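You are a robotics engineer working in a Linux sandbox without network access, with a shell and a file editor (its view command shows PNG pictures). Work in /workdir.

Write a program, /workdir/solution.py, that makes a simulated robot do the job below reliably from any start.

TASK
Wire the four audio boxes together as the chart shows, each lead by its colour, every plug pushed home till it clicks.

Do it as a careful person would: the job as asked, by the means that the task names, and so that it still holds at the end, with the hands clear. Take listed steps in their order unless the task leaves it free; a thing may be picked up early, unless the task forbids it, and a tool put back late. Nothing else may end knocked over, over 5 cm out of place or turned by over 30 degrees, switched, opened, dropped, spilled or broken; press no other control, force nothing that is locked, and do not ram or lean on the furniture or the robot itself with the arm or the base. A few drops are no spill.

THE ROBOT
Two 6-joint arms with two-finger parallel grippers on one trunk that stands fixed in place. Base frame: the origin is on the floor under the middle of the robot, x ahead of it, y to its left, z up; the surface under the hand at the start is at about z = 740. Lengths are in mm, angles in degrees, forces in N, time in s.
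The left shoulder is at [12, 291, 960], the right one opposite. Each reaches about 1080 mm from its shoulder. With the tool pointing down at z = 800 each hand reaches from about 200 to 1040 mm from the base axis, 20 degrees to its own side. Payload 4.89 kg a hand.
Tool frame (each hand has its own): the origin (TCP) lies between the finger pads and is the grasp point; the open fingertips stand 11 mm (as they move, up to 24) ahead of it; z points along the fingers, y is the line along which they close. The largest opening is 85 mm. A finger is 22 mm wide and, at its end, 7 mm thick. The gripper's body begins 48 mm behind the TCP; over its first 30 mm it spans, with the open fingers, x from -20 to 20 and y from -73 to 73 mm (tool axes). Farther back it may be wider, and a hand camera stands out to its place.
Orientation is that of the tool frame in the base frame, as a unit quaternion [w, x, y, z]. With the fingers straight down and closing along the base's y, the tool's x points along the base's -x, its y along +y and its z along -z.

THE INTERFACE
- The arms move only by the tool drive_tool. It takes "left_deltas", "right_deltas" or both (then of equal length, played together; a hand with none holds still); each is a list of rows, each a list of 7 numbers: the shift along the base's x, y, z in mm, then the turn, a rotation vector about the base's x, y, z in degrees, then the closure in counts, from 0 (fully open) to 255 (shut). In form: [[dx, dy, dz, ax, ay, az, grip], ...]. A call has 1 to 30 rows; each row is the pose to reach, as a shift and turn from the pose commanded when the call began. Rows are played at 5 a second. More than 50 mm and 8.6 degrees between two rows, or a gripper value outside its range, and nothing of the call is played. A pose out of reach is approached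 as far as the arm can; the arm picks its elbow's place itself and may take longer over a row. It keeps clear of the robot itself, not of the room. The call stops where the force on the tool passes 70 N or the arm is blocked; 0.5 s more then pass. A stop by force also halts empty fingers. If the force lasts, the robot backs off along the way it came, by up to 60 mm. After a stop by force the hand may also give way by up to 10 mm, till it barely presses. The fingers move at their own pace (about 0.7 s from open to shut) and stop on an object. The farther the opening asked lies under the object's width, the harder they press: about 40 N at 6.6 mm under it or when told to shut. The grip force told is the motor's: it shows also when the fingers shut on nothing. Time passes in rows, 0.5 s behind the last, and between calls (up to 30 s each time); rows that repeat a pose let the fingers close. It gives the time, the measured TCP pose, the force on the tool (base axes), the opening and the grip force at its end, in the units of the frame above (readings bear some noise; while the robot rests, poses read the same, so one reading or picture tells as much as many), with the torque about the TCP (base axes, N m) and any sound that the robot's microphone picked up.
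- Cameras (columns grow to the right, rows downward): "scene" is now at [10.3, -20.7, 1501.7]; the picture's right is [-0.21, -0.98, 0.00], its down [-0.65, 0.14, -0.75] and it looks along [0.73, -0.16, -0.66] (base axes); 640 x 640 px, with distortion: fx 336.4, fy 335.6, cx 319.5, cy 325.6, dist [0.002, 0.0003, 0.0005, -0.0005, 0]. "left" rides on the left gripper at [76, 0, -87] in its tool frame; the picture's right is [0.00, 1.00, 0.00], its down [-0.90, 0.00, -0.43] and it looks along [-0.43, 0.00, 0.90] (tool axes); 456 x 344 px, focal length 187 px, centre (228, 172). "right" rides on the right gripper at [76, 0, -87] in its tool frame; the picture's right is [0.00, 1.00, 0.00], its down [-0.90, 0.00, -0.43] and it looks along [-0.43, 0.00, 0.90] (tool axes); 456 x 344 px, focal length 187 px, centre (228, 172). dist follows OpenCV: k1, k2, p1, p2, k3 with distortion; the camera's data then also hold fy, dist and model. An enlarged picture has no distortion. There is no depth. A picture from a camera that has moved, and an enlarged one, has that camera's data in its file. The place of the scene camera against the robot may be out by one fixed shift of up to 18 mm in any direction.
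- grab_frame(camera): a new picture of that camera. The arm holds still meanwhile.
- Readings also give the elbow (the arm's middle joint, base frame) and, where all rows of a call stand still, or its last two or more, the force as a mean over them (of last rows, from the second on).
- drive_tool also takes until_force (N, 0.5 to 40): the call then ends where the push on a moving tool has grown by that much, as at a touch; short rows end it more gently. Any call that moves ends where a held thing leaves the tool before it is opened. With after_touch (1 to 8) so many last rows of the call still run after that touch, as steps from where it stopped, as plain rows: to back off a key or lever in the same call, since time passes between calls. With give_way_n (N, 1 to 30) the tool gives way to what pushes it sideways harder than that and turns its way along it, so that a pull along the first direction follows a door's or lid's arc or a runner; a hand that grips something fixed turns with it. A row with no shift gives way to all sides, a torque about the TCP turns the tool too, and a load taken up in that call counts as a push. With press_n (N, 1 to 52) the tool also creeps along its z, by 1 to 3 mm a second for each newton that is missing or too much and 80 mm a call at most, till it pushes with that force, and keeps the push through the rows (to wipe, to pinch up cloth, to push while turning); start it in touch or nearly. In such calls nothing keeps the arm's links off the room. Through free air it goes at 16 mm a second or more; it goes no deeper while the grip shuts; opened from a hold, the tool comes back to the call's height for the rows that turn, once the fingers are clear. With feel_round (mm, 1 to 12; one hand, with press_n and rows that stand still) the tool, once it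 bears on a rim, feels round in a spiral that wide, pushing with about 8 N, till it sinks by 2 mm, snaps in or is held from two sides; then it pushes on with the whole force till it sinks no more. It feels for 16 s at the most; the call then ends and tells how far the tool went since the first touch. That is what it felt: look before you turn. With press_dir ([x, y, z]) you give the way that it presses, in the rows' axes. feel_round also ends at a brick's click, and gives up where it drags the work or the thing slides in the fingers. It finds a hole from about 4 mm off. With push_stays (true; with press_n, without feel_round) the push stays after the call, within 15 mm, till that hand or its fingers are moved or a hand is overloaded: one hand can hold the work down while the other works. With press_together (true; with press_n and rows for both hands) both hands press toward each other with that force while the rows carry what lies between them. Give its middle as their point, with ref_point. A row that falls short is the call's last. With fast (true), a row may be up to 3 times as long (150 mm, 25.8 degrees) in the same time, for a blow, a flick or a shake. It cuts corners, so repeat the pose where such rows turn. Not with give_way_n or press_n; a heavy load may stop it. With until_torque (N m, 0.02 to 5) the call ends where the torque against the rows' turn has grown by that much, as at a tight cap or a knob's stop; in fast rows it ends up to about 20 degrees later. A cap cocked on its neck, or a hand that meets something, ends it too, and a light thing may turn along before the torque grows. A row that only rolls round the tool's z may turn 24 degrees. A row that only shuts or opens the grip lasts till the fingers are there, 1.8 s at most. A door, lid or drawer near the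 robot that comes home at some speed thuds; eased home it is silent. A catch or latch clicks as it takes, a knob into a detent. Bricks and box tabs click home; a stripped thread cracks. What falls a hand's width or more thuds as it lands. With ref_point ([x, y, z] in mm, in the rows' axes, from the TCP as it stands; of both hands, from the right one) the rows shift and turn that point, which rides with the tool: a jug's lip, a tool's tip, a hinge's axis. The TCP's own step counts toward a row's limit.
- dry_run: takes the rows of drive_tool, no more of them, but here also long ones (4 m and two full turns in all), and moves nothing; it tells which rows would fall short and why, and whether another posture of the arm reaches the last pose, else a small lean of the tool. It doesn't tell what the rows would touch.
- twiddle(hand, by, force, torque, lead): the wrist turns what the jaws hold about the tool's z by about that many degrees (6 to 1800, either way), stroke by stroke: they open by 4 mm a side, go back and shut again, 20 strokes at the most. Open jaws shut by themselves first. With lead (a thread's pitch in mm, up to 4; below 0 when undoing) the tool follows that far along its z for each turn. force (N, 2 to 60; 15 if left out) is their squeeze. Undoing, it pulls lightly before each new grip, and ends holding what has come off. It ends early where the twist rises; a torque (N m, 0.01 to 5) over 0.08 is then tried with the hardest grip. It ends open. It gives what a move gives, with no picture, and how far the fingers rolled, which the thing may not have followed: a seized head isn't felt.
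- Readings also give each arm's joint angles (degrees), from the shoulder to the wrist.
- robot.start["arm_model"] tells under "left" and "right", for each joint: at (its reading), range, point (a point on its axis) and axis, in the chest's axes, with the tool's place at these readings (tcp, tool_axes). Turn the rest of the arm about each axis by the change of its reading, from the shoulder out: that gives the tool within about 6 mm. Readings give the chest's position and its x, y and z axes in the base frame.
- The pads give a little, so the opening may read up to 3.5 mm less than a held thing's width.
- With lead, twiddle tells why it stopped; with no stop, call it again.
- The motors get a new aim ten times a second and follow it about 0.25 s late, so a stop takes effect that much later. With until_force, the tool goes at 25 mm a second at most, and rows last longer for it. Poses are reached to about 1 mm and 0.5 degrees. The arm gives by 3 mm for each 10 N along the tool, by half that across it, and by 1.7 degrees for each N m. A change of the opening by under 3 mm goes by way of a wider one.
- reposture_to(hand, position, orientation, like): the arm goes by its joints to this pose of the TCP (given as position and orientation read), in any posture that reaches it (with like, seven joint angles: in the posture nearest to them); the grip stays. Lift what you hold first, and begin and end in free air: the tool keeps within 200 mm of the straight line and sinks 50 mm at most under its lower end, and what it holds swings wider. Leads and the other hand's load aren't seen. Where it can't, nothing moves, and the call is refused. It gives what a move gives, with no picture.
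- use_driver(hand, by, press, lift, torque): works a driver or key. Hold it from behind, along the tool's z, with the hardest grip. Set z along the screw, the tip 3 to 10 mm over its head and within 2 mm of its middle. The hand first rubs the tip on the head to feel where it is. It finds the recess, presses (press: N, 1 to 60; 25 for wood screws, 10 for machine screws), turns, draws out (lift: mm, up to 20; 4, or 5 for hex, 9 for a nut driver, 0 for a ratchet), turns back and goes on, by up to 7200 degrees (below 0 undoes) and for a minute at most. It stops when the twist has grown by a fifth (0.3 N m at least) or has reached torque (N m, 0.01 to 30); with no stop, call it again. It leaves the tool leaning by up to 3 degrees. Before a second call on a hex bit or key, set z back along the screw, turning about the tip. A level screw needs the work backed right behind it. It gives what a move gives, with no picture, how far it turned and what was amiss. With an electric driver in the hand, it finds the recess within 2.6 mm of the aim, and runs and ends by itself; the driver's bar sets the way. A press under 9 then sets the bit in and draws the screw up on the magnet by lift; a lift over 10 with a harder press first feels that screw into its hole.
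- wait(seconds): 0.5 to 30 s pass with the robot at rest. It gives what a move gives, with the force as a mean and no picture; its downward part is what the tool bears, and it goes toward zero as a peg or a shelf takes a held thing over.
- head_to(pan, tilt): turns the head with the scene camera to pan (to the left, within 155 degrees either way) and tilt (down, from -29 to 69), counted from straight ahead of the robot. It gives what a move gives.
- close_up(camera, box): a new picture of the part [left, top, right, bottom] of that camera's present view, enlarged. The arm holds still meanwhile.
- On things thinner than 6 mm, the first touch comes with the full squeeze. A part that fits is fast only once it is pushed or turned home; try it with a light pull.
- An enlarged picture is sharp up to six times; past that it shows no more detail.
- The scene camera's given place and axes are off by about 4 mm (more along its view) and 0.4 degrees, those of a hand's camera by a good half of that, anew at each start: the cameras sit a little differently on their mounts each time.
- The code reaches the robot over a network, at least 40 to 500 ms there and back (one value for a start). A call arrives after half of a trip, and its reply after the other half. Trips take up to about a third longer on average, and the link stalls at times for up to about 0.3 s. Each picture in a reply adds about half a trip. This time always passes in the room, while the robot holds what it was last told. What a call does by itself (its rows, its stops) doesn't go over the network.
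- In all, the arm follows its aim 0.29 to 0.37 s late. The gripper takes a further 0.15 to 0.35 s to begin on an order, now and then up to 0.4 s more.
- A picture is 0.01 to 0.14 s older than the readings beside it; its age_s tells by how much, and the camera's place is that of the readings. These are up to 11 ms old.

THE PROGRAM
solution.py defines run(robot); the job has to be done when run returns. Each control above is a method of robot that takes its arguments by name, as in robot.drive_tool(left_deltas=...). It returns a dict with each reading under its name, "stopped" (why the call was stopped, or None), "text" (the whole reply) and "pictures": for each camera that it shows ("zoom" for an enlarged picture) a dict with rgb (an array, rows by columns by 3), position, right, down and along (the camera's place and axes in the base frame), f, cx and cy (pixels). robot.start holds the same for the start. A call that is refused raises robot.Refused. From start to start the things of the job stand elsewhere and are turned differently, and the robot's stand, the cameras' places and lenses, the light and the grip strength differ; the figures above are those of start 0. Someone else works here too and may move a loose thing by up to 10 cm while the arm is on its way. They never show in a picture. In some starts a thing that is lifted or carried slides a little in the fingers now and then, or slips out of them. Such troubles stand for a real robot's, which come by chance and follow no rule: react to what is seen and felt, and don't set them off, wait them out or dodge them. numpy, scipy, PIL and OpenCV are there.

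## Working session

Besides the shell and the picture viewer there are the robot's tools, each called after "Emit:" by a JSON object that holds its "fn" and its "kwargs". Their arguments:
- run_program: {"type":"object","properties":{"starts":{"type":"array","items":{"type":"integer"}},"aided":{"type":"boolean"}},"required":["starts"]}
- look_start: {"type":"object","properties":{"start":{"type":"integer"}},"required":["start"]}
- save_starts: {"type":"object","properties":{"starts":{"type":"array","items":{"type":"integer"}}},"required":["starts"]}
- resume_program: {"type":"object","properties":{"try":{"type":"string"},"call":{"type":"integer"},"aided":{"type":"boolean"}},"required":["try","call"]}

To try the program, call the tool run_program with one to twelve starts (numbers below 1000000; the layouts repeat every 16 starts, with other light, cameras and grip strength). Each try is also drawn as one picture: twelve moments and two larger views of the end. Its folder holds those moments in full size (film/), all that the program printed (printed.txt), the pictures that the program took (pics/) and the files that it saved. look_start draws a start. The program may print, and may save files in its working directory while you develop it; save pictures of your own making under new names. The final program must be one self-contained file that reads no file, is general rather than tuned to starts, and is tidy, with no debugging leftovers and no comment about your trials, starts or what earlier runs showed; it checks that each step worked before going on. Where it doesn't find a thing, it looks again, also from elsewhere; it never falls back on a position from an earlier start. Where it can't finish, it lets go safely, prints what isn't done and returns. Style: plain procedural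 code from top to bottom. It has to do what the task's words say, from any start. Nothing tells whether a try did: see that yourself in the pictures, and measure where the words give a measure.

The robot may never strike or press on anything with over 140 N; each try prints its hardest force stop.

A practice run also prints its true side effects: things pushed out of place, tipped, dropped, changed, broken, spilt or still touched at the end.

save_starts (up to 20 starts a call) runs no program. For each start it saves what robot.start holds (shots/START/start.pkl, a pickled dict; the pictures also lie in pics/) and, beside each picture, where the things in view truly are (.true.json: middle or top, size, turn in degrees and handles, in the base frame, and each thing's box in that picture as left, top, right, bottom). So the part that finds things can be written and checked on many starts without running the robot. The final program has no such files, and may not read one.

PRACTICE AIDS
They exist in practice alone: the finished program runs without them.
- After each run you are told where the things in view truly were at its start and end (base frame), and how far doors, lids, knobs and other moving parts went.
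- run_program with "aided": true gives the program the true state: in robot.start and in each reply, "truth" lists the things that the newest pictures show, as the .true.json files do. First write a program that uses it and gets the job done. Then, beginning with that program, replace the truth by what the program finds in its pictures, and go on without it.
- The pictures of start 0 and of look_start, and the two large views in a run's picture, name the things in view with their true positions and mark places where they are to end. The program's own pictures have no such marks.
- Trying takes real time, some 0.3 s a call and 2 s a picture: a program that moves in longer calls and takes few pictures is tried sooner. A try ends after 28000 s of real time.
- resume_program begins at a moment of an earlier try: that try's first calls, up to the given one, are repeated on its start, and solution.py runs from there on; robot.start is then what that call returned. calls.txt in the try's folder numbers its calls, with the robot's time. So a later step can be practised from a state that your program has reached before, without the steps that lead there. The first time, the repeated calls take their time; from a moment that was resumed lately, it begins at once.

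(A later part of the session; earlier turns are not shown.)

```bash
cd /workdir && cat p_arm.py p_see.py
```

```text
# ---------------------------------------------------------------- arms

def pose_in(reply, hand):
    w, x, y, z = reply[hand + "_orientation"]
    return np.array(reply[hand + "_position"], float), Rotation.from_quat([x, y, z, w]).as_matrix()


def pose_of(job, hand):
    return pose_in(job["now"], hand)


def poses_along(start, waypoints, step):
    """Poses a row apart on straight lines through the waypoints (place, axes and maybe a step of its own)."""
    poses = [start]
    for place, axes, *own_step in waypoints:
        last_place, last_axes = poses[-1]
        swing = Rotation.from_matrix(axes @ last_axes.T).as_rotvec()
        count = int(max(np.linalg.norm(place - last_place) / min(own_step + [step]),
                        np.degrees(np.linalg.norm(swing)) / 8)) + 1
        for share in np.arange(1, count + 1) / count:
            poses.append((last_place + share * (place - last_place),
                          Rotation.from_rotvec(share * swing).as_matrix() @ last_axes))
    return poses[1:]


def as_rows(start, poses, grip):
    return [(place - start[0]).tolist() + Rotation.from_matrix(axes @ start[1].T).as_rotvec(degrees=True).tolist()
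            + [grip] for place, axes in poses]


def drive(job, hand, waypoints, step=48.0, opening=None, rest=1, **options):
    """Moves a hand through the waypoints. Tells whether it went all the way."""
    if opening is not None:
        job["grip"][hand] = round(255 * (1 - opening / 85))
    start = pose_of(job, hand)
    poses = poses_along(start, waypoints, step)
    poses += poses[-1:] * rest
    for first in range(0, len(poses), 30):
        rows = as_rows(start, poses[first:first + 30], job["grip"][hand])
        job["now"] = job["robot"].drive_tool(**{hand + "_deltas": rows}, **options)
        job["clicked"] |= "snap" in job["now"]["text"] or "click" in str(job["now"].get("heard"))
        if job["now"]["stopped"]:
            say(job, "   stop:", job["now"]["stopped"][11:90], options)  # dbg
            return False
        start = poses[:first + 30][-1]
        if np.linalg.norm(pose_of(job, hand)[0] - start[0]) > 12 and "press_n" not in options: say(job, "   off", (pose_of(job, hand)[0] - start[0]).round(), job["now"]["text"][:300].split("clock")[0])  # dbg
    return True


def nudge(job, hand, shift, **options):
    place, axes = pose_of(job, hand)
    return drive(job, hand, [(place + shift, axes)], **options)


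def ease_to(job, hand, *places):
    """Shifts a hand from place to place among the leads. Tells whether it got there without a snag."""
    return drive(job, hand, [(place, pose_of(job, hand)[1]) for place in places], step=8, rest=0, until_force=SNAG)


def set_fingers(job, hand, opening):
    """Opens or shuts the fingers where the hand is, and gives the width that they come to."""
    nudge(job, hand, np.zeros(3), opening=opening, rest=2 if opening else 3)
    return job["now"][hand + "_grip_width"]


def usable_hands(job):
    return [hand for hand in PARKED if hand in job["mounts"]]


def shoulder_of(job, hand):
    return np.add(job["robot"].start["chest position"], job["robot"].start["arm_model"][hand]["point"][0])


def stretch(job, hand, place, axes):
    """How far the arm's first wrist joint is from its shoulder at this pose; about 815 is a straight arm."""
    side = 1 if hand == "right" else -1
    wrist = place - 242 * axes[:, 2] - shoulder_of(job, hand)
    across = heading(yaw_of(wrist) + 90 - side * np.degrees(np.arcsin(min(134 / np.hypot(*wrist[:2]), 1))))
    return float(np.linalg.norm(wrist - 100 * unit(np.cross(axes[:, 2], across)) - 134 * side * across))


def nearest_hand(job, place):
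    return min(usable_hands(job), key=lambda hand: stretch(job, hand, place, tool_axes(row_yaw(job), 22)))


def within_reach(job, hand, place, axes):
    """The pose, drawn toward the hand's shoulder as far as needed to leave the arm a little bent."""
    toward = heading(yaw_of(shoulder_of(job, hand) - place))
    for _ in range(30):
        if stretch(job, hand, place, axes) > 790:
            place = place + 10 * toward
    return place, axes


def overhead(job, hand, place):
    """A pose high over the leads near a place, well clear of the boxes and the chart."""
    place = place - heading(row_yaw(job)) * max(110 - distance_out(job, place), 0)
    return within_reach(job, hand, np.r_[place[:2], job["table"] + 230], tool_axes(row_yaw(job), 20))


def park(job):
    """Takes the empty hands up and out of the head camera's way."""
    for hand, parked in 3 * list(PARKED.items()):
        place = pose_of(job, hand)[0]
        if np.linalg.norm(place - parked) > 20 and hand not in job["caught"]:
            low = job["boxes"] and place[2] < job["table"] + 180
            drive(job, hand, ([overhead(job, hand, place)] if low else []) + [(parked, tool_axes(0, 0))], rest=0)


def slacken(job, hand, least):
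    """Goes a little the way that a cord pulls the hand, where it pulls with more than the least force."""
    job["now"] = job["robot"].wait(seconds=0.5)
    pull = np.multiply(job["now"][hand + "_force"], [1, 1, 0])
    say(job, "   pull", job["now"][hand + "_force"]) if np.linalg.norm(pull) > least else 0  # dbg
    if np.linalg.norm(pull) > least:
        way = unit(pull + 0.5 * heading(row_yaw(job)) * (distance_out(job, pose_of(job, hand)[0]) > 50))
        nudge(job, hand, 14 * way, step=5, rest=0, until_force=6)


def shake_off(job, hand, aside):
    """Backs a hand out of a cord that is wedged in its fingers, opening them wide where there is room."""
    for _ in range(2):
        place, axes = pose_of(job, hand)
        if room_for_hand(job, place, axes, 85) > 0:
            set_fingers(job, hand, 85)
        ease_to(job, hand, place + 25 * heading(yaw_of(axes[:, 1]) + 90 + aside))


def let_go(job, hand, opening=23):
    """Opens the fingers a little and lifts them out of the leads. A cord that comes up with them is given slack
    or shaken off; a hand that stays caught is left where it is."""
    set_fingers(job, hand, opening)
    slacken(job, hand, 2.0)
    low, axes = pose_of(job, hand)
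    waypoints = [(low - 15 * axes[:, 2], axes)]
    for aside in (None, 0, None, 70, None, -70, None, 180, None, 0, None):
        place = waypoints[0][0] if waypoints else pose_of(job, hand)[0]
        waypoints.append(within_reach(job, hand, np.r_[place[:2], job["table"] + 200], axes))
        if drive(job, hand, waypoints, step=10, rest=2, until_force=2.5) \
                and np.linalg.norm(job["now"][hand + "_force"]) < 4:
            return
        job["robot"].close_up(camera=hand, box=[57, 86, 399, 344])  # dbg
        waypoints = []
        if aside is None:
            slacken(job, hand, 0.0)
        nudge(job, hand, -UP * np.clip(pose_of(job, hand)[0][2] - low[2] - 5, 0, 15), step=8)
        if aside is not None:
            shake_off(job, hand, aside)
    job["caught"].add(hand)


def in_reach(job, hand, poses):
    rows = as_rows(pose_of(job, hand), poses, job["grip"][hand])
    try:
        text = job["robot"].dry_run(**{hand + "_deltas": rows})["text"]
        "fall short" in text and say(job, "   refused", text[:170])  # dbg
        return "fall short" not in text
    except job["robot"].Refused:
        return False


def room_for_hand(job, place, axes, opening, own=None):
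    """The least distance from the gripper and its camera to the boxes and to the seated plugs with their tails."""
    half = opening / 2
    profile = np.array([[-69, 20, 65], [-48, 20, half + 42], [-27, 16, half + 31], [-15, 16, half + 24],
                        [-6, 13, half + 19], [4, 11, half + 14], [12, 11, half + 7.5], [FINGERTIP, 11, half + 7.5]])
    points = [[a * x, b * y, z] for z, x, y in profile for a in (-1, 1) for b in (-1, 0, 1)]
    points += [HAND_CAMERA + [x, y, 12] for x in (-20, 20) for y in (-22, 22)]
    points = place + np.array(points) @ axes.T
    room = 99.0
    for name, pose in job["boxes"].items():
        local = (points - [pose[0], pose[1], job["table"]]) @ turn(UP, pose[2]) - [BOX_DEPTH / 2, 0, 0]
        size = [BOX_DEPTH / 2, (len(BOXES[name]) - 1) * SOCKET_STEP / 2 + BOX_MARGIN, BOX_HEIGHT]
        room = min(room, (np.abs(local) - size).max(1).min())
    out = np.arange(0, 56, 3.0)
    for socket in job["seated"] - {own}:
        middle, way = socket_pose(job, socket)
        x, y, z = ((middle - np.outer(out, way) - place) @ axes).T
        gaps = np.max([np.abs(x) - np.interp(z, profile[:, 0], profile[:, 1]), z - FINGERTIP,
                       np.abs(y) - np.interp(z, profile[:, 0], profile[:, 2])], axis=0)
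        room = min(room, (gaps - np.interp(out, (28, 32, 38), (7, 4, 2.5))).min())
    return float(room)


# ---------------------------------------------------------------- looking round

def set_row(job):
    """Fixes the line of the boxes' fronts, from which places on the table are counted."""
    x, y, yaw = job["boxes"]["tone control"]
    job["row"] = (x, y, yaw + np.median([wrap(pose[2] - yaw) for pose in job["boxes"].values()]))


def row_yaw(job):
    return job["row"][2]


def row_point(job, right, out):
    """The table point so far to the right of the tone control's middle and so far in front of the row."""
    x, y, yaw = job["row"]
    return [x, y, job["table"]] + np.multiply.outer(right, heading(yaw - 90)) - np.multiply.outer(out, heading(yaw))


def distance_out(job, place):
    return (row_point(job, 0, 0) - place) @ heading(row_yaw(job))


def distance_right(job, place):
    return (place - row_point(job, 0, 0)) @ heading(row_yaw(job) - 90)


def socket_pose(job, socket):
    """A socket's middle and the way into it."""
    name, number = socket
    pose = job["boxes"][name]
    return socket_places(name, pose, job["table"] + SOCKET_HEIGHT)[number], heading(pose[2])


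def colour_of(socket):
    return BOXES[socket[0]][socket[1]]


def seated_plug(job, socket):
    middle, way = socket_pose(job, socket)
    return {"colour": colour_of(socket), "at": middle - BODY_FRONT * way, "axis": way}


def look(job, camera, middle, zoom):
    """An enlarged picture round a point, with the camera's error taken out as far as it is known."""
    lens, mount = job["lenses"][camera], job["mounts"].get(camera, np.zeros(6))
    if camera != "scene":
        place, axes = pose_of(job, camera)
        lens = dict(lens, p=place + axes @ lens["p"], R=axes @ lens["R"])
    whole = np.array(lens["rgb"].shape[1::-1])
    size = np.round(whole / zoom)
    corner = np.clip(np.round(project(corrected(lens, mount), middle) - size / 2), 0, whole - size)
    reply = job["robot"].close_up(camera=camera, box=[int(edge) for edge in np.r_[corner, corner + size]])
    view = dict(corrected(as_view(reply["pictures"]["zoom"]), mount), cast=job["casts"].get(camera))
    note(job, view, camera)  # dbg
    return view


def row_guesses(view, table):
    """Poses that the tone control may have, from each blue box top that has a green one beside it."""
    x, y = np.meshgrid(np.arange(100, 1400, 4.0), np.arange(-1000, 1000, 4.0))
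    grid = np.dstack([x, y, np.full_like(x, table + BOX_HEIGHT)])
    red, green, blue = np.log(cv2.GaussianBlur(sample(view, grid), (0, 0), 1.0) + 6).transpose(2, 0, 1)
    tops = []
    for mask in ((blue - red > 0.35) & (blue - green > 0.17), (green - red > 0.25) & (green - blue > -0.1)):
        labels, count = ndimage.label(ndimage.binary_opening(mask, iterations=2))
        tops.append([grid[labels == k].mean(0) for k in range(1, count + 1) if 250 < (labels == k).sum() < 2600])
    pairs = sorted(itertools.product(*tops), key=lambda pair: abs(np.linalg.norm(pair[1] - pair[0]) - 190))
    guesses = []
    for blue_top, green_top in pairs[:3]:
        yaw = yaw_of(green_top - blue_top) + 90
        guesses.append(np.r_[(blue_top - BOX_DEPTH / 2 * heading(yaw))[:2], wrap(yaw)])
    return guesses


def locate_box(job, view, name, guess, searches, needed=None):
    """Fits a box at a guess, trying the searches (reach, swing) in turn until enough of its rings agree.
    Gives its pose and the share of each ring that agrees, or None."""
    height = job["table"] + SOCKET_HEIGHT
    taken = [place for other, pose in job["boxes"].items() if other != name
             for place in socket_places(other, pose, height)]
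    needed = needed or sum(0.2 if (name, k) in job["seated"] else 0.45 for k in range(len(BOXES[name])))
    for reach, swing in searches:
        pose = search_box(view, name, guess, height, reach, swing, taken)[0] if reach else guess
        pose, agreed = fit_box(view, name, pose, height)
        if agreed.sum() >= needed:
            return pose, agreed
    return None


def find_boxes(job):
    """Finds the row of boxes with the head camera, turning the head where it must."""
    robot = job["robot"]
    pan, tilt = robot.start["head pan, tilt"]
    for aside in (0, -25, 25, -50, 50):
        if aside:
            robot.head_to(pan=pan + aside, tilt=tilt)
        job["lenses"]["scene"] = as_view(robot.grab_frame(camera="scene")["pictures"]["scene"])
        for guess in row_guesses(job["lenses"]["scene"], job["table"]):
            job["boxes"] = {}
            for name, right in (("tone control", 0), ("headphone amp", 190), ("converter", -180), ("battery", 330)):
                guess = job["boxes"].get("tone control", guess)
                near = guess + right * heading(guess[2] - 90)
                view = look(job, "scene", np.r_[near[:2], job["table"] + SOCKET_HEIGHT], 5)
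                found = locate_box(job, view, name, near, ((50, 18), (130, 35)))
                say(job, "box", name, near.round(), found and (found[0].round(1), found[1].round(1)))  # dbg
                if not found:
                    break
                job["boxes"][name] = found[0]
                if name == "tone control":
                    job["casts"]["scene"] = white_cast(view, name, found[0], job["table"] + SOCKET_HEIGHT)
            else:
                set_row(job)
                return True
    job["boxes"] = {}
    return False


def calibrate_hand(job, hand):
    """Looks at the rings from several sides to learn how a hand's camera sits on its mount.
    Gives the poses of the boxes that it measured, or None."""
    height = job["table"] + SOCKET_HEIGHT
    middle = (socket_pose(job, ("tone control", 4))[0] + socket_pose(job, ("headphone amp", 0))[0]) / 2
    sightings, boxes, casts, sides, waypoints = [], {}, [], set(), [overhead(job, hand, middle)]
    for aside, pitch, ahead in ((0, 45, 0.15), (30, 40, 0.3), (10, 22, 0.55), (-10, 58, 0.0), (-30, 40, 0.3)):
        axes = tool_axes(row_yaw(job) + aside, pitch)
        for distance in range(170, 320, 10):
            place = middle - axes @ (HAND_CAMERA + distance * unit([-ahead, 0, 1]))
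            if place[2] > job["table"] + 95 and stretch(job, hand, place, axes) < 795:
                break
        if not in_reach(job, hand, waypoints + [(place, axes)]):
            continue
        drive(job, hand, waypoints + [(place, axes)], opening=24, rest=2)
        waypoints = []
        for name in ("tone control", "headphone amp"):
            guess = boxes.get(name, job["boxes"][name])
            view = look(job, hand, 0.8 * np.r_[guess[:2], height] + 0.2 * middle, distance / 85)
            pose = search_box(view, name, guess, height, 12 if name in boxes else 45, 6)[0]
            pose, agreed = fit_box(view, name, pose, height)
            say(job, "  calview", aside, pitch, distance, name[:4], agreed.round(1))  # dbg
            if (agreed > 0.5).sum() >= 2 and agreed.mean() > 0.45:
                boxes[name] = pose
                sides.add(aside)
                sightings.append((view, name, *ring_rays(view, name, pose, height)))
                if any(share > 0.5 and colour == "white" for share, colour in zip(agreed, BOXES[name])):
                    casts.append(white_cast(view, name, pose, height))
    if len(sides) < 2 or not casts:
        return None
    mount, fitted, poses, error = fit_mount(sightings, boxes, height, 2.5, (0.1 if job["mounts"] else 2.0, 5.0))
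    say(job, "cal", hand, mount.round(2), round(fitted, 2), {n[:4]: p.round(1) for n, p in poses.items()}, round(error, 2), len(sightings), np.median(casts, 0).round(2))  # dbg
    if error > 0.3:
        return None
    job["mounts"][hand], job["casts"][hand], job["table"] = mount, np.median(casts, 0), fitted - SOCKET_HEIGHT
    return poses


def calibrate_head(job, measured):
    """Learns the head camera's error from boxes that a hand's camera has measured."""
    height, sightings = job["table"] + SOCKET_HEIGHT, []
    for name in measured:
        view = look(job, "scene", np.r_[job["boxes"][name][:2], height], 6)
        found = locate_box(job, view, name, job["boxes"][name], ((8, 3),))
        if found:
            sightings.append((view, name, *ring_rays(view, name, found[0], height)))
    if not sightings:
        return
    mount, _, _, error = fit_mount(sightings, measured, height, 10.0, (0.02, 0.02))
    say(job, "cal scene", mount.round(2), round(error, 2))  # dbg
    if error > 0.5:
        return
    job["mounts"]["scene"] = mount
    shift = np.mean([measured[name] - job["boxes"][name] for name in measured], axis=0)
    job["boxes"] = {name: measured.get(name, pose + shift) for name, pose in job["boxes"].items()}
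    set_row(job)


def is_loose(job, view, plug):
    """Whether a plug that a picture shows is another than the seated ones."""
    seated = [seated_plug(job, socket)["at"] for socket in job["seated"] if colour_of(socket) == plug["colour"]]
    return all(np.linalg.norm(np.cross(plug["at"] - middle, unit(middle - view["p"]))) > 9 for middle in seated)


def loose_plugs(job, view):
    """The plugs that a picture shows on the table by the boxes."""
    grid = row_point(job, *np.meshgrid(np.arange(-350, 520.0), np.arange(-30, 320.0)))
    allowed = np.ones(grid.shape[:2], bool)
    for name, pose in job["boxes"].items():
        local = (grid - [pose[0], pose[1], 0]) @ turn(UP, pose[2])
        half = (len(BOXES[name]) - 1) * SOCKET_STEP / 2 + BOX_MARGIN
        allowed &= (local[..., 0] < -4) | (local[..., 0] > BOX_DEPTH) | (np.abs(local[..., 1]) > half)
    return likeliest(job, [plug for plug in find_plugs(view, grid, allowed, job["table"]) if is_loose(job, view, plug)])


def likeliest(job, plugs):
    """The best of these plugs, each once, and of each colour no more than are still loose."""
    kept = []
    for plug in sorted(plugs, key=lambda p: -p["score"]):
        colours = [colour_of(socket) for socket in job["seated"]] + [other["colour"] for other in kept]
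        if colours.count(plug["colour"]) < 4 and all(np.linalg.norm(plug["at"] - other["at"]) > 11 for other in kept
                                                     if other["colour"] == plug["colour"]):
            kept.append(plug)
    return kept


def shows_home(job, view, socket):
    """Whether the picture shows a plug of the socket's colour standing right against it."""
    home, offsets = seated_plug(job, socket), np.arange(-30.0, 0.0)
    middles = home["at"] + np.outer(offsets, home["axis"])
    scores = plug_scores(view, home["colour"], middles, [yaw_of(home["axis"])])
    plug = fit_plug(view, dict(home, at=middles[scores.argmax()]), np.array([4, 0.5, 0.2, 1, 1]))
    say(job, "   gap", socket[0][:4], socket[1], round((home["at"] - plug["at"]) @ home["axis"], 1), round(scores.max(), 1), round(plug["fit"], 1), quiet=True) if len(job["seated"]) == 12 else 0  # dbg
    return scores.max() > 1.0 and plug["fit"] > 0.45 and (home["at"] - plug["at"]) @ home["axis"] < 2.0


def survey(job):
    """Parks the hands and looks over the table: places the boxes anew, notes sockets that have come empty,
    and gives a picture of the table and the loose plugs."""
    park(job)
    views = [look(job, "scene", row_point(job, 80, 130), 2.8)]
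    views += [look(job, "scene", row_point(job, right, 95), 5.5) for right in (-150, 80, 310)]
    job["doubtful"] = set()
    for name, pose in job["boxes"].items():
        middle = np.r_[pose[:2], job["table"] + SOCKET_HEIGHT]
        view = min(views[1:], key=lambda v: abs(project(v, middle)[0] - v["rgb"].shape[1] / 2))
        found = locate_box(job, view, name, pose, ((0, 0), (30, 10)))
        if not found and any((name, k) not in job["seated"] for k in range(len(BOXES[name]))):
            found = locate_box(job, look(job, "scene", middle, 4.5), name, pose, ((30, 10), (130, 35)))
        say(job, "  ", name[:4], found and ((found[0] - pose).round(1), found[1].round(1)), quiet=True)  # dbg
        if found:
            job["boxes"][name] = found[0]
            job["seated"] -= {(name, k) for k in np.flatnonzero(found[1] > 0.85)}
        job["doubtful"] |= {socket for socket in job["seated"] - job["pressed"]
                            if socket[0] == name and not shows_home(job, view, socket)}
    job["doubtful"] and say(job, "  doubtful", job["doubtful"])  # dbg
    view = merged(views, row_point(job, -400, -60), row_yaw(job), (970, 430))
    return view, loose_plugs(job, view)
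```

```bash
cd /workdir && cat p_box.py p_plug.py; cat lg.sh pics.py ph.py t24.py
```

```text
# ---------------------------------------------------------------- boxes and sockets

def socket_places(name, pose, height):
    """The middles of a box's sockets, left to right. A pose is x, y and the heading into the box."""
    count = len(BOXES[name])
    steps = (np.arange(count) - (count - 1) / 2) * SOCKET_STEP
    return np.array([pose[0], pose[1], height]) + steps[:, None] * heading(pose[2] - 90)


def paint_of(rgb):
    """Tells white, red and yellow paint apart."""
    green, blue = rgb[..., 1] / (rgb[..., 0] + 1), rgb[..., 2] / (rgb[..., 0] + 1)
    return np.where(green < 0.52, "red", np.where(blue < 0.58 * green, "yellow", "white"))


def ring_scores(view, points, yaw):
    """For each colour, how well a socket's ring shows round each of these points (0 to 1)."""
    bright = np.log(view["rgb"][..., 0] + 8)
    side = heading(yaw - 90)
    scores = {colour: 0.0 for colour in PLUGS}
    paints = paint_of(view["rgb"])
    masks = np.dstack([cv2.dilate((paints == colour).astype(np.uint8), np.ones((2, 2))) for colour in PLUGS])
    masks = masks.astype(np.float32)
    for angle in np.radians(np.arange(0, 360, 30)):
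        out = np.cos(angle) * side + np.sin(angle) * UP
        inner, band, outer = (sample(view, points + r * out, bright) for r in (6.0, RING_RADIUS, 12.5))
        contrast = np.clip(band - np.maximum(inner, outer), 0.0, 0.45) / (0.45 * 12)
        painted = sample(view, points + RING_RADIUS * out, masks)
        for k, colour in enumerate(PLUGS):
            scores[colour] = scores[colour] + contrast * painted[..., k]
    return scores


def search_box(view, name, guess, height, reach, swing, taken=()):
    """The pose near a guess at which the box's rings show best, and their mean score.
    taken: the places of other boxes' sockets."""
    count = len(BOXES[name])
    span = int(reach + count * SOCKET_STEP / 2)
    depth = int(reach + count * SOCKET_STEP / 2 * np.sin(np.radians(swing))) + 1
    across, ahead = np.meshgrid(np.arange(-span, span + 1.0), np.arange(-depth, depth + 1.0))
    grid = np.array([guess[0], guess[1], height]) + across[..., None] * heading(guess[2] - 90) \
        + ahead[..., None] * heading(guess[2])
    scores = ring_scores(view, grid, guess[2])
    for place in taken:
        for colour in scores:
            scores[colour][np.linalg.norm(grid - place, axis=2) < 20] = 0
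    near = (np.abs(across) <= reach) & (np.abs(ahead) <= reach)
    best = (-1.0, guess)
    for angle in sorted(np.arange(-swing, swing + 0.1, 1.0), key=abs):
        total = 0.0
        for k, colour in enumerate(BOXES[name]):
            step = (k - (count - 1) / 2) * SOCKET_STEP
            shift = np.float32([[1, 0, -step * np.cos(np.radians(angle))], [0, 1, -step * np.sin(np.radians(angle))]])
            total = total + cv2.warpAffine(np.float32(scores[colour]), shift, across.shape[::-1])
        total = cv2.GaussianBlur(total, (0, 0), 0.7) * near / count
        spot = np.unravel_index(total.argmax(), total.shape)
        if total[spot] > best[0]:
            best = (float(total[spot]), np.array([grid[spot][0], grid[spot][1], guess[2] + angle]))
    return best[1], best[0]


def ring_rays(view, name, pose, height):
    """Rays (camera axes) through the middle line of the painted rings, and the socket that each belongs to."""
    angles = np.radians(np.arange(0, 360, 10))
    out = np.cos(angles)[:, None] * heading(pose[2] - 90) + np.sin(angles)[:, None] * UP
    radii = np.arange(5.2, 13.35, 0.1)
    rays, owners = [], []
    for k, middle in enumerate(socket_places(name, pose, height)):
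        points = middle + out[:, None] * radii[:, None]
        colours = sample(view, points)
        for direction, line, seen in zip(out, colours, in_view(view, points, 2).all(1)):
            level = line[:, 0]
            peak = int(ndimage.uniform_filter1d(level, 21).argmax())
            if not seen or not 18 <= peak <= len(radii) - 19 or paint_of(line[peak]) != BOXES[name][k]:
                continue
            top, low_in, low_out = level[peak - 5:peak + 6].mean(), level[:peak].min(), level[peak:].min()
            if top + 8 < 1.4 * (max(low_in, low_out) + 8):
                continue
            edges = []
            for way, low in ((-1, low_in), (1, low_out)):
                run = level[peak::way] - (top + low) / 2
                i = int(np.argmax(run < 0))
                if i > 0:
                    edges.append(radii[peak] + way * 0.1 * (i - 1 + run[i - 1] / (run[i - 1] - run[i])))
            if len(edges) == 2 and 1.7 < edges[1] - edges[0] < 3.7:
                rays.append((middle + direction * np.mean(edges) - view["p"]) @ view["R"])
                owners.append(k)
    return np.reshape(rays, (-1, 3)), np.array(owners, int)


def ring_misfit(place, axes, rays, owners, name, pose, height):
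    """How far (mm, on the box's front) each ray passes from its ring's middle line."""
    middles = socket_places(name, pose, height)[owners]
    normal, directions = heading(pose[2]), rays @ axes.T
    hits = place + directions * (((middles - place) @ normal) / (directions @ normal))[:, None]
    return np.linalg.norm(hits - middles, axis=1) - RING_RADIUS


def fit_box(view, name, pose, height):
    """Refines a box's pose in one picture. Also gives, for each socket, the share of its ring that agrees."""
    start, agreed = np.array(pose, float), np.zeros(len(BOXES[name]))
    for _ in range(3):
        rays, owners = ring_rays(view, name, pose, height)
        if len(rays) < 12:
            return start, agreed * 0

        def misfit(x):
            return np.r_[ring_misfit(view["p"], view["R"], rays, owners, name, x, height), [0.05, 0.05, 0.4] * (x - start)]

        fit = least_squares(misfit, pose, loss="soft_l1", f_scale=0.15)
        pose = fit.x
        agreed = np.bincount(owners[np.abs(fit.fun[:len(rays)]) < 0.5], minlength=len(agreed)) / 36
    return pose, agreed


def white_cast(view, name, pose, height):
    """The camera's colour cast (log ratios red/green and green/blue), read off a box's white rings."""
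    rays, owners = ring_rays(view, name, pose, height)
    white = np.array(BOXES[name])[owners] == "white"
    logs = np.log(sample(view, view["p"] + rays[white] @ view["R"].T) + 4)
    return np.median(logs[:, :2] - logs[:, 1:], axis=0) - 0.055


def fit_mount(sightings, boxes, height, shift, slack):
    """Fits a camera's error on its mount to the rings that it saw, with the boxes' poses and the sockets'
    height. shift (mm) tells how far the camera may be off, slack how far the height and the boxes may be."""
    names = sorted({name for _, name, _, _ in sightings})
    start = np.concatenate([np.zeros(6), [height]] + [boxes[name] for name in names])
    spread = np.r_[[0.4] * 3, [shift] * 3, slack[0], [slack[1]] * (len(start) - 7)]

    def misfit(x):
        poses, errors = dict(zip(names, x[7:].reshape(-1, 3))), []
        for view, name, rays, owners in sightings:
            camera = corrected(view, x[:6])
            errors.append(ring_misfit(camera["p"], camera["R"], rays, owners, name, poses[name], x[6]))
        return np.concatenate(errors)

    def weighed(x):
        errors = misfit(x)
        return np.r_[errors / (1 + (errors / 0.3) ** 2) ** 0.25, 0.4 * (x - start) / spread]

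    x = least_squares(weighed, start, x_scale=np.minimum(spread, 1.0)).x
    return x[:6], x[6], dict(zip(names, x[7:].reshape(-1, 3))), float(np.median(np.abs(misfit(x))))


def corrected(view, mount):
    """The view with the camera's error on its mount (turn in degrees, shift in mm, camera axes) taken out."""
    return dict(view, R=view["R"] @ Rotation.from_rotvec(mount[:3], degrees=True).as_matrix(),
                p=view["p"] + view["R"] @ mount[3:])


# ---------------------------------------------------------------- plugs and cords

def ramp(value, low, high):
    return np.clip((value - low) / (high - low), 0.0, 1.0)


def paint_layers(view):
    """Soft masks of the picture, judged against the wood nearby: white, red, yellow, black, and any grey."""
    if "layers" not in view:
        logs = np.log(cv2.GaussianBlur(view["rgb"], (0, 0), 0.6) + 4)
        warm, gold = logs[..., 0] - logs[..., 1] - view["cast"][0], logs[..., 1] - logs[..., 2] - view["cast"][1]
        bright = logs[..., 1] > max(np.log(50), np.percentile(logs[..., 1], 85) - 0.6)
        wooden = (bright & (warm + gold > 0.14) & (warm < 0.4) & (gold < 0.6)).astype(np.float32)
        weight = cv2.blur(wooden, (71, 71)) + 0.02

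        def nearby(image):
            usual = np.median(image[wooden > 0] if wooden.any() else image)
            return (cv2.blur(np.float32(image * wooden), (71, 71)) + 0.02 * usual) / weight

        level = logs[..., 1] - nearby(logs[..., 1])
        tint = (warm + gold) / np.clip(nearby(warm + gold), 0.18, 0.4)
        grey = ramp(tint, 0.6, 0.35) * ramp(warm + gold, -0.4, -0.25)
        view["layers"] = np.dstack([
            grey * ramp(level, -0.45, -0.2),
            ramp(warm - 0.5 * np.maximum(gold - 0.2, 0), 0.4, 0.7) * ramp(level + warm, -1.0, -0.7),
            ramp(gold - nearby(gold), 0.25, 0.5) * ramp(warm, 0.5, 0.35) * ramp(level, -0.9, -0.6),
            ramp(level + np.maximum(warm, 0), -0.6, -1.0),
            grey]).astype(np.float32)
    return view["layers"]


def paints_at(view, points):
    return sample(view, points, paint_layers(view))


def merged(views, corner, yaw, size):
    """Joins pictures from one eye into a picture of the table as from above, the later ones over the earlier.
    It begins at a corner, has the heading yaw upward and spans size (mm)."""
    eye, scale = views[0]["p"], 1.5
    axes = np.column_stack([heading(yaw - 90), -heading(yaw), -UP])
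    offset = (corner - eye) @ axes
    right, down = np.meshgrid(*[(np.arange(int(side * scale)) + 0.5) / scale for side in size])
    points = corner + right[..., None] * axes[:, 0] + down[..., None] * axes[:, 1]
    layers = np.zeros(right.shape + (5,), np.float32)
    for view in views:
        seen = in_view(view, points, 2)
        layers[seen] = paints_at(view, points[seen])
    return {"rgb": layers, "layers": layers, "p": eye, "R": axes, "f": scale * offset[2], "fy": scale * offset[2],
            "cx": -scale * offset[0], "cy": -scale * offset[1], "dist": None}


def without(view, plug, cord):
    """The view with one plug and its cord wiped out, so that only other things are left."""
    own, radius = COLOURS.index(plug["colour"]), PLUGS[plug["colour"]]["radius"]
    layers = paint_layers(view).copy()
    side = unit(np.cross(UP, plug["axis"]))
    angles = np.radians(np.arange(0, 360, 15))[:, None]
    ring = np.cos(angles) * side + np.sin(angles) * np.cross(plug["axis"], side)
    tip = BODY_FRONT + PLUGS[plug["colour"]]["pin"]
    for ends, width, wiped in (((BODY_RIM - 3.5, BODY_FRONT + 1), radius + 1.3, [own, 3]),
                               ((PLUG_TAIL - 2, BODY_RIM), 5.2, [own, 3]), ((BODY_FRONT, tip + 2), 4.6, [0, 3])):
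        points = np.vstack([plug["at"] + end * plug["axis"] + width * ring for end in ends])
        mask = np.zeros(layers.shape[:2], np.uint8)
        cv2.fillConvexPoly(mask, cv2.convexHull(project(view, points).astype(np.int32)), 1)
        layers[..., wiped] *= 1 - mask[..., None]
    thickness = int(7.5 * view["f"] / ((cord[0] - view["p"]) @ view["R"][:, 2]))
    mask = cv2.polylines(np.zeros_like(mask), [project(view, cord).astype(np.int32)], False, 1, thickness)
    layers[..., [own, 3]] *= 1 - mask[..., None]
    return dict(view, layers=layers)


def showing(paints, layer):
    """The share of a patch that shows a layer, counting in part what a cord of another colour hides."""
    hidden = paints[..., [other for other in range(3) if other != layer]].sum(-1)
    return np.minimum(paints[..., layer] + 0.75 * hidden, np.minimum(1.8 * paints[..., layer], 1.0))


def plug_scores(view, colour, middles, yaws):
    """How well a level plug fits the pictures for each middle and heading (about 2 at best)."""
    radius, own = PLUGS[colour]["radius"], COLOURS.index(colour)
    sight = unit(view["p"] - middles.mean(0))
    axes = np.array([heading(yaw) for yaw in yaws])
    sides = np.cross(axes, sight)
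    sides /= np.linalg.norm(sides, axis=1)[:, None]
    fronts = np.cross(sides, axes)

    def mean(along, across, lift):
        spots = np.array([(a, b) for a in along for b in across])
        offsets = spots[:, 0, None] * axes[:, None] + spots[:, 1, None] * sides[:, None] + lift * fronts[:, None]
        return paints_at(view, middles[:, None, None] + offsets).mean(2)

    body = showing(mean((-11, -6, 0, 6, 11), (2 - radius, 0, radius - 2), 2.0), own)
    flanks = mean((-9, 0, 9), (-radius - 3, radius + 3), 0.0)[..., own]
    relief = mean((-18, -20, -21.5), (-1, 1), 2.0)[..., 3]
    cord = mean((-27, -30), (0,), 0.0)[..., own]
    pin = mean((21, 23), (-1, 1), 1.0)
    shoulders = mean((21, 24), (-radius, radius), 0.0)[..., own]
    metal = pin[..., 4] - (0 if colour == "white" else pin[..., own])
    return body * (1.0 + 0.7 * relief + 0.15 * cord + 0.2 * metal) - 0.4 * flanks - 0.3 * shoulders


def best_plug(view, colour, near, reach, yaws):
    """The plug that fits best within reach of a place: its colour, middle, axis and score."""
    for step, span in ((2.0, reach), (0.7, 2.1)):
        dx, dy = np.meshgrid(*[np.arange(-span, span + 0.01, step)] * 2)
        middles = near + np.column_stack([dx.ravel(), dy.ravel(), np.zeros(dx.size)])
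        scores = plug_scores(view, colour, middles, yaws)
        i, j = np.unravel_index(scores.argmax(), scores.shape)
        near, yaws, yaw = middles[i], yaws[j] + np.arange(-8, 8.1, 2), yaws[j]
    return {"colour": colour, "at": near, "axis": heading(yaw), "score": float(scores.max())}


def find_plugs(view, grid, allowed, table):
    """The plugs that lie on a millimetre grid of table points."""
    disc = cv2.getStructuringElement(cv2.MORPH_ELLIPSE, (11, 11)).astype(np.float32)
    paints = paints_at(view, grid * [1, 1, 0] + (table + 6.5) * UP)
    on_wood = cv2.blur(paints.max(2), (51, 51)) < 0.72
    plugs = []
    for own, colour in enumerate(COLOURS):
        points = grid * [1, 1, 0] + (table + PLUGS[colour]["radius"]) * UP
        solid = cv2.filter2D(np.ascontiguousarray(paints[..., own]), -1, disc / disc.sum())
        sparse = cv2.blur(solid, (51, 51)) < 0.45
        solid = np.where(allowed & sparse & on_wood & (solid > 0.7), cv2.GaussianBlur(solid, (0, 0), 4), 0)
        for _ in range(20):
            spot = np.unravel_index(solid.argmax(), solid.shape)
            if solid[spot] == 0:
                break
            plug = best_plug(view, colour, points[spot], 10, np.arange(0, 360, 10.0))
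            cv2.circle(solid, spot[::-1], 9, 0, -1)
            if plug["score"] > 1.25:
                plugs.append(plug)
                offsets = points - plug["at"]
                solid[(np.abs(offsets @ plug["axis"]) < 18) & (np.abs(offsets @ np.cross(UP, plug["axis"])) < 9)] = 0
    return plugs


def tail_on_table(view, plug, table):
    """Where a plug's cord begins and its heading (radians), as it shows against the table."""
    line = plug["at"] + np.outer([PLUG_TAIL, PLUG_TAIL - 10], plug["axis"]) - view["p"]
    line = view["p"] + line * ((table + 4 - view["p"][2]) / line[:, 2:])
    return line[0], np.radians(yaw_of(line[1] - line[0]))


def cord_ends(view, start, table):
    """Follows the cord from a plug. Gives the places at which it may end, with their headings and costs."""
    own, length, step = COLOURS.index(start["colour"]), PLUGS[start["colour"]]["cord"], 4.0
    place, angle = tail_on_table(view, start, table)
    places, angles, costs, ends = place[None], np.array([angle]), np.zeros(1), []
    bends = np.radians([-27, -17, -9, -4, 0, 4, 9, 17, 27])
    for count in range(1, int((length + 50) / step)):
        angles = (angles[:, None] + bends).ravel()
        moves = step * np.column_stack([np.cos(angles), np.sin(angles), np.zeros(len(angles))])
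        places = np.repeat(places, len(bends), 0) + moves
        paints = paints_at(view, places[:, None] - moves[:, None] * np.array([0, 0.5])[:, None]).mean(1)
        missing = np.clip(1 - 1.4 * paints[:, own] - 0.6 * np.delete(paints[:, :3], own, 1).max(1), 0, 1)
        costs = (costs[:, None] + 2.0 * bends ** 2).ravel() + missing
        order = np.argsort(costs)
        cells = np.round(np.column_stack([places[order, :2] / 2, np.degrees(angles[order]) % 360 / 12]))
        keep = order[np.sort(np.unique(cells @ [1e6, 1e2, 1], return_index=True)[1])[:500]]
        places, angles, costs = places[keep], angles[keep], costs[keep]
        ends.append((places, angles, costs + max(abs(count * step - length) - 25, 0) / 4))
    return [np.concatenate(column) for column in zip(*ends)]


def end_cost(view, ends, plug, table):
    """How badly a plug fits as the far end of a followed cord (30 at most)."""
    places, angles, costs = ends
    tail, way = tail_on_table(view, plug, table)
    return min((costs + np.linalg.norm(places - tail, axis=1) / 4 + 3 * (1 + np.cos(angles - way))).min(), 30)


def plugs_at_ends(view, ends, colour, table):
    """The plugs that fit best at the likeliest ends of a followed cord, however little of them shows."""
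    places, angles, costs = ends
    middles = places - PLUG_TAIL * np.column_stack([np.cos(angles), np.sin(angles), np.zeros(len(angles))])
    middles[:, 2] = table + PLUGS[colour]["radius"]
    yaws, totals = np.round(np.degrees(angles) / 15) % 24 * 15, np.full(len(costs), np.inf)
    likely = costs < costs.min() + 10
    for yaw in np.unique(yaws[likely]):
        chosen = likely & (yaws == yaw)
        totals[chosen] = costs[chosen] - 8 * plug_scores(view, colour, middles[chosen], [yaw])[:, 0]
    plugs = []
    while len(plugs) < 3 and totals.min() < np.inf:
        best = totals.argmin()
        plugs.append(best_plug(view, colour, middles[best], 4, yaws[best] + np.arange(-10, 11, 5)))
        totals[np.linalg.norm(middles - middles[best], axis=1) < 15] = np.inf
    return plugs


def outline_circles(colour):
    """A plug's outline as seen from behind, as circles round its axis. For each: its place along the axis,
    its radius, the outline's normal there (degrees from the axis in the picture) and the layer inside."""
    radius, own = PLUGS[colour]["radius"], COLOURS.index(colour)
    front = [(BODY_FRONT - 0.5, radius - 0.1, angle, own) for angle in (3, 9, 16, 24, 33, 43, 54)]
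    flank = [(along, radius, 88, own) for along in np.linspace(BODY_RIM, BODY_FRONT - 2, 7)]
    rear = [(BODY_RIM, radius, angle, own) for angle in (97, 104, 111, 118)]
    relief = [(RELIEF[0], RELIEF[1], angle, 3) for angle in (6, 20, 40, 65)]
    cone = [(RELIEF[0] + t * (RELIEF[2] - RELIEF[0]), RELIEF[1] + t * (RELIEF[3] - RELIEF[1]), 98, 3)
            for t in (0.4, 0.65, 0.9)]
    half = np.array(front + flank + rear + relief + cone)
    return np.vstack([half, half * [1, 1, -1, 1]])


def outline_pixels(view, plug, circles, normals):
    """The outermost pixel of each circle along its normal."""
    side = unit(np.cross(UP, plug["axis"]))
    angles = np.radians(np.arange(0, 360, 3))[:, None]
    out = np.cos(angles) * side + np.sin(angles) * np.cross(plug["axis"], side)
    pixels = project(view, plug["at"] + circles[:, 0, None, None] * plug["axis"] + circles[:, 1, None, None] * out)
    return pixels[np.arange(len(circles)), (pixels * normals[:, None]).sum(2).argmax(1)]


def outline_edges(view, plug, circles, reach):
    """The picture's edges within reach (mm) of a plug's outline: pixels, outward normals, which were found."""
    ahead = np.diff(project(view, [plug["at"], plug["at"] + plug["axis"]]), axis=0)[0]
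    angles = np.radians(yaw_of(ahead) + circles[:, 2])
    normals = np.column_stack([np.cos(angles), np.sin(angles)])
    pixels = outline_pixels(view, plug, circles, normals)
    scale = view["f"] / ((plug["at"] - view["p"]) @ view["R"][:, 2])
    depths = np.arange(-reach - 1.2, reach + 1.21, 0.05)
    lines = (pixels[:, None] + normals[:, None] * (depths * scale)[:, None] - 0.5).astype(np.float32)
    shades = cv2.remap(cv2.GaussianBlur(view["rgb"], (0, 0), 0.7), lines, None, cv2.INTER_CUBIC)
    paint = cv2.remap(paint_layers(view), lines, None, cv2.INTER_LINEAR)
    paint = ndimage.uniform_filter1d(paint[np.arange(len(circles)), :, circles[:, 3].astype(int)], 15, axis=1)
    slope = np.linalg.norm(shades[:, 28:-20] - shades[:, 20:-28], axis=2)
    slope = ndimage.gaussian_filter1d(slope, 1.5, axis=1)
    strength = slope * (0.15 + paint[:, 8:-40]) * (1.3 - paint[:, 40:-8])
    strength[slope < ndimage.maximum_filter1d(slope, 7, axis=1)] = 0
    strength[:, [0, -1]] = 0
    found = pixels + normals * (depths[24:-24][strength.argmax(1)] * scale)[:, None]
    return found, normals, (strength.max(1) > 5) / scale


def fit_plug(view, guess, trust, held=False):
    """Fits a plug's outline to a picture. trust: the guess's spread ahead, sideways, up (mm) and in
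    heading and tilt (degrees). Gives the plug, with the share of its outline that agrees as "fit"."""
    side = unit(np.cross(UP, guess["axis"]))
    frame = np.array([guess["axis"], side, np.cross(guess["axis"], side)])
    circles = outline_circles(guess["colour"])
    if held:
        circles = circles[(np.abs(circles[:, 2]) < 80) | (circles[:, 3] == 3)]

    def posed(x):
        return dict(guess, at=guess["at"] + x[:3] @ frame, axis=unit(np.r_[1, np.tan(np.radians(x[3:]))] @ frame))

    x = np.zeros(5)
    for reach in (3.0, 1.8, 1.0, 0.6):
        found, normals, to_mm = outline_edges(view, posed(x), circles, reach)

        def misfit(y):
            return ((outline_pixels(view, posed(y), circles, normals) - found) * normals).sum(1) * to_mm

        def weighed(y):
            errors = misfit(y) / (0.3 * reach)
            return np.r_[np.sign(errors) * np.sqrt(np.log1p(errors ** 2)), y / trust]

        x = least_squares(weighed, x, max_nfev=25).x
    return dict(posed(x), fit=float(((to_mm > 0) & (np.abs(misfit(x)) < 0.3)).mean()))


#!/bin/bash
# lg.sh run [t0 t1]
f=$(ls -d /workdir/runs/*$1 | tail -1)/log.txt
if [ -n "$2" ]; then awk -v a=$2 -v b=$3 '$1>=a && $1<=b' $f | grep -v "^ *[0-9]*    \(conv\|tone\|head\|batt\) (((" | cut -c1-190
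else grep -v "^ *[0-9]*    \(conv\|tone\|head\|batt\)\|push" $f | cut -c1-170; fi
import sys,re,glob,os,cv2,numpy as np
from mont import mont
# pics.py run t0 t1 [cols] [scale] [filter]
run=glob.glob('runs/*'+sys.argv[1])[-1]; t0,t1=float(sys.argv[2]),float(sys.argv[3])
cols=int(sys.argv[4]) if len(sys.argv)>4 else 4; sc=float(sys.argv[5]) if len(sys.argv)>5 else 1
ts=[float(l.split()[1]) for l in open(run+'/calls.txt') if 'close_up' in l or 'grab_frame' in l]
ns=[int(os.path.basename(f).split('_')[0]) for f in glob.glob(run+'/pics/*.png')]
T=dict(zip(sorted(n for n in ns if n),ts))
ims=[]
for f in sorted(glob.glob(run+'/pics/*.png')):
    n=int(os.path.basename(f).split('_')[0])
    if t0<=T.get(n,-1)<=t1:
        im=cv2.imread(f)
        if len(sys.argv)>6 and (sys.argv[6]=='s')!=(im.shape[0]==640): continue
        k=456*sc/im.shape[1]; im=cv2.resize(im,None,fx=k,fy=k,interpolation=cv2.INTER_AREA)
        cv2.putText(im,f'{n} t={T[n]:.0f}',(4,16),0,.55,(255,0,255),2); ims.append(im)
print(len(ims)); cv2.imwrite('v/a.png',mont(ims[:24],cols))
# ph.py run t[s|h][k] ... : chosen pictures; s2 = third scene picture of that survey
import sys,re
from rp import *
from mont import mont
S=shots(sys.argv[1]); ims=[]
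for a in sys.argv[2:]:
    m=re.match(r'(\d+)([sh])(\d*)',a); L=at(S,int(m[1]),'scene' if m[2]=='s' else 'hand'); s=L[min(int(m[3] or 0),len(L)-1)]
    im=cv2.imread(s['file'])
    if m[2]=='s': im=im[80:563]
    im=cv2.resize(im,(456,344),interpolation=cv2.INTER_AREA); cv2.putText(im,f"{sys.argv[1][-2:]} t={s['t']:.0f}",(4,16),0,.6,(255,0,255),2); ims.append(im)
cv2.imwrite('v/a.png',mont(ims,3 if len(ims) in(3,5,6,9) else 4))
# replay the draw decisions of runs with the present code; draws old (magenta) and new (cyan) pulls
import re,sys
from rp import *
from mont import mont
ims=[]
for arg in sys.argv[1:]:
    run,ts=arg.split(':'); S=shots(run); txt=open(glob.glob('runs/*'+run)[-1]+'/log.txt').read()
    for t in map(int,ts.split(',')):
        m=[m for m in re.finditer(r'(\d+) (\w+) s,d,yaw (-?\d+) (-?\d+) (-?\d+) -> \(\'(.*?)\', (\d)\) \[\'(\w+)',txt) if int(m[1])<=t][-1]
        H=[x for x in S if x['cam']!='scene' and x['t']>int(m[1])]; nxt=[x for x in S if x['cam']=='scene' and x['t']>int(m[1])+2][0]
        H=[x for x in H if x['t']<nxt['t']]; s=H[-1]; job=dict(s['job'],robot=None); old=nxt['job']['pulls'][-1]
        job['pulls']=[] if len(sys.argv)>1 else job['pulls']
        import types,pickle as pk
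        st=pk.load(open(sorted(glob.glob('shots/%d/start.pkl'%(int(run.split('start')[1])%16)))[0],'rb')); job['robot']=types.SimpleNamespace(start=st)
        plug=dict(old['moved'],at=old['lay']); v=V(s); t0=time.time()
        new=choose_pull(job,m[8],v,plug,(m[6],int(m[7])))
        im=cv2.imread(s['file'])
        for p,c in ((old,(255,0,255)),(new,(255,255,0))):
            a,b=project(v,[p['piece']['at'],p['piece']['at']+p['shift']]).astype(int); cv2.arrowedLine(im,tuple(a),tuple(b),c,1+(p is new)); cv2.circle(im,tuple(project(v,p['moved']['at']).astype(int)),5,c,1)
        cv2.putText(im,f"{run[-3:]} {t} {new['part']} h{new['hop']} c{new['cost']:.0f} t{len(new['tethers'])} {distance_right(job,new['moved']['at']):.0f},{distance_out(job,new['moved']['at']):.0f}",(4,16),0,.55,(255,0,0),2); ims.append(im)
cv2.imwrite('v/a.png',mont(ims,4))
```

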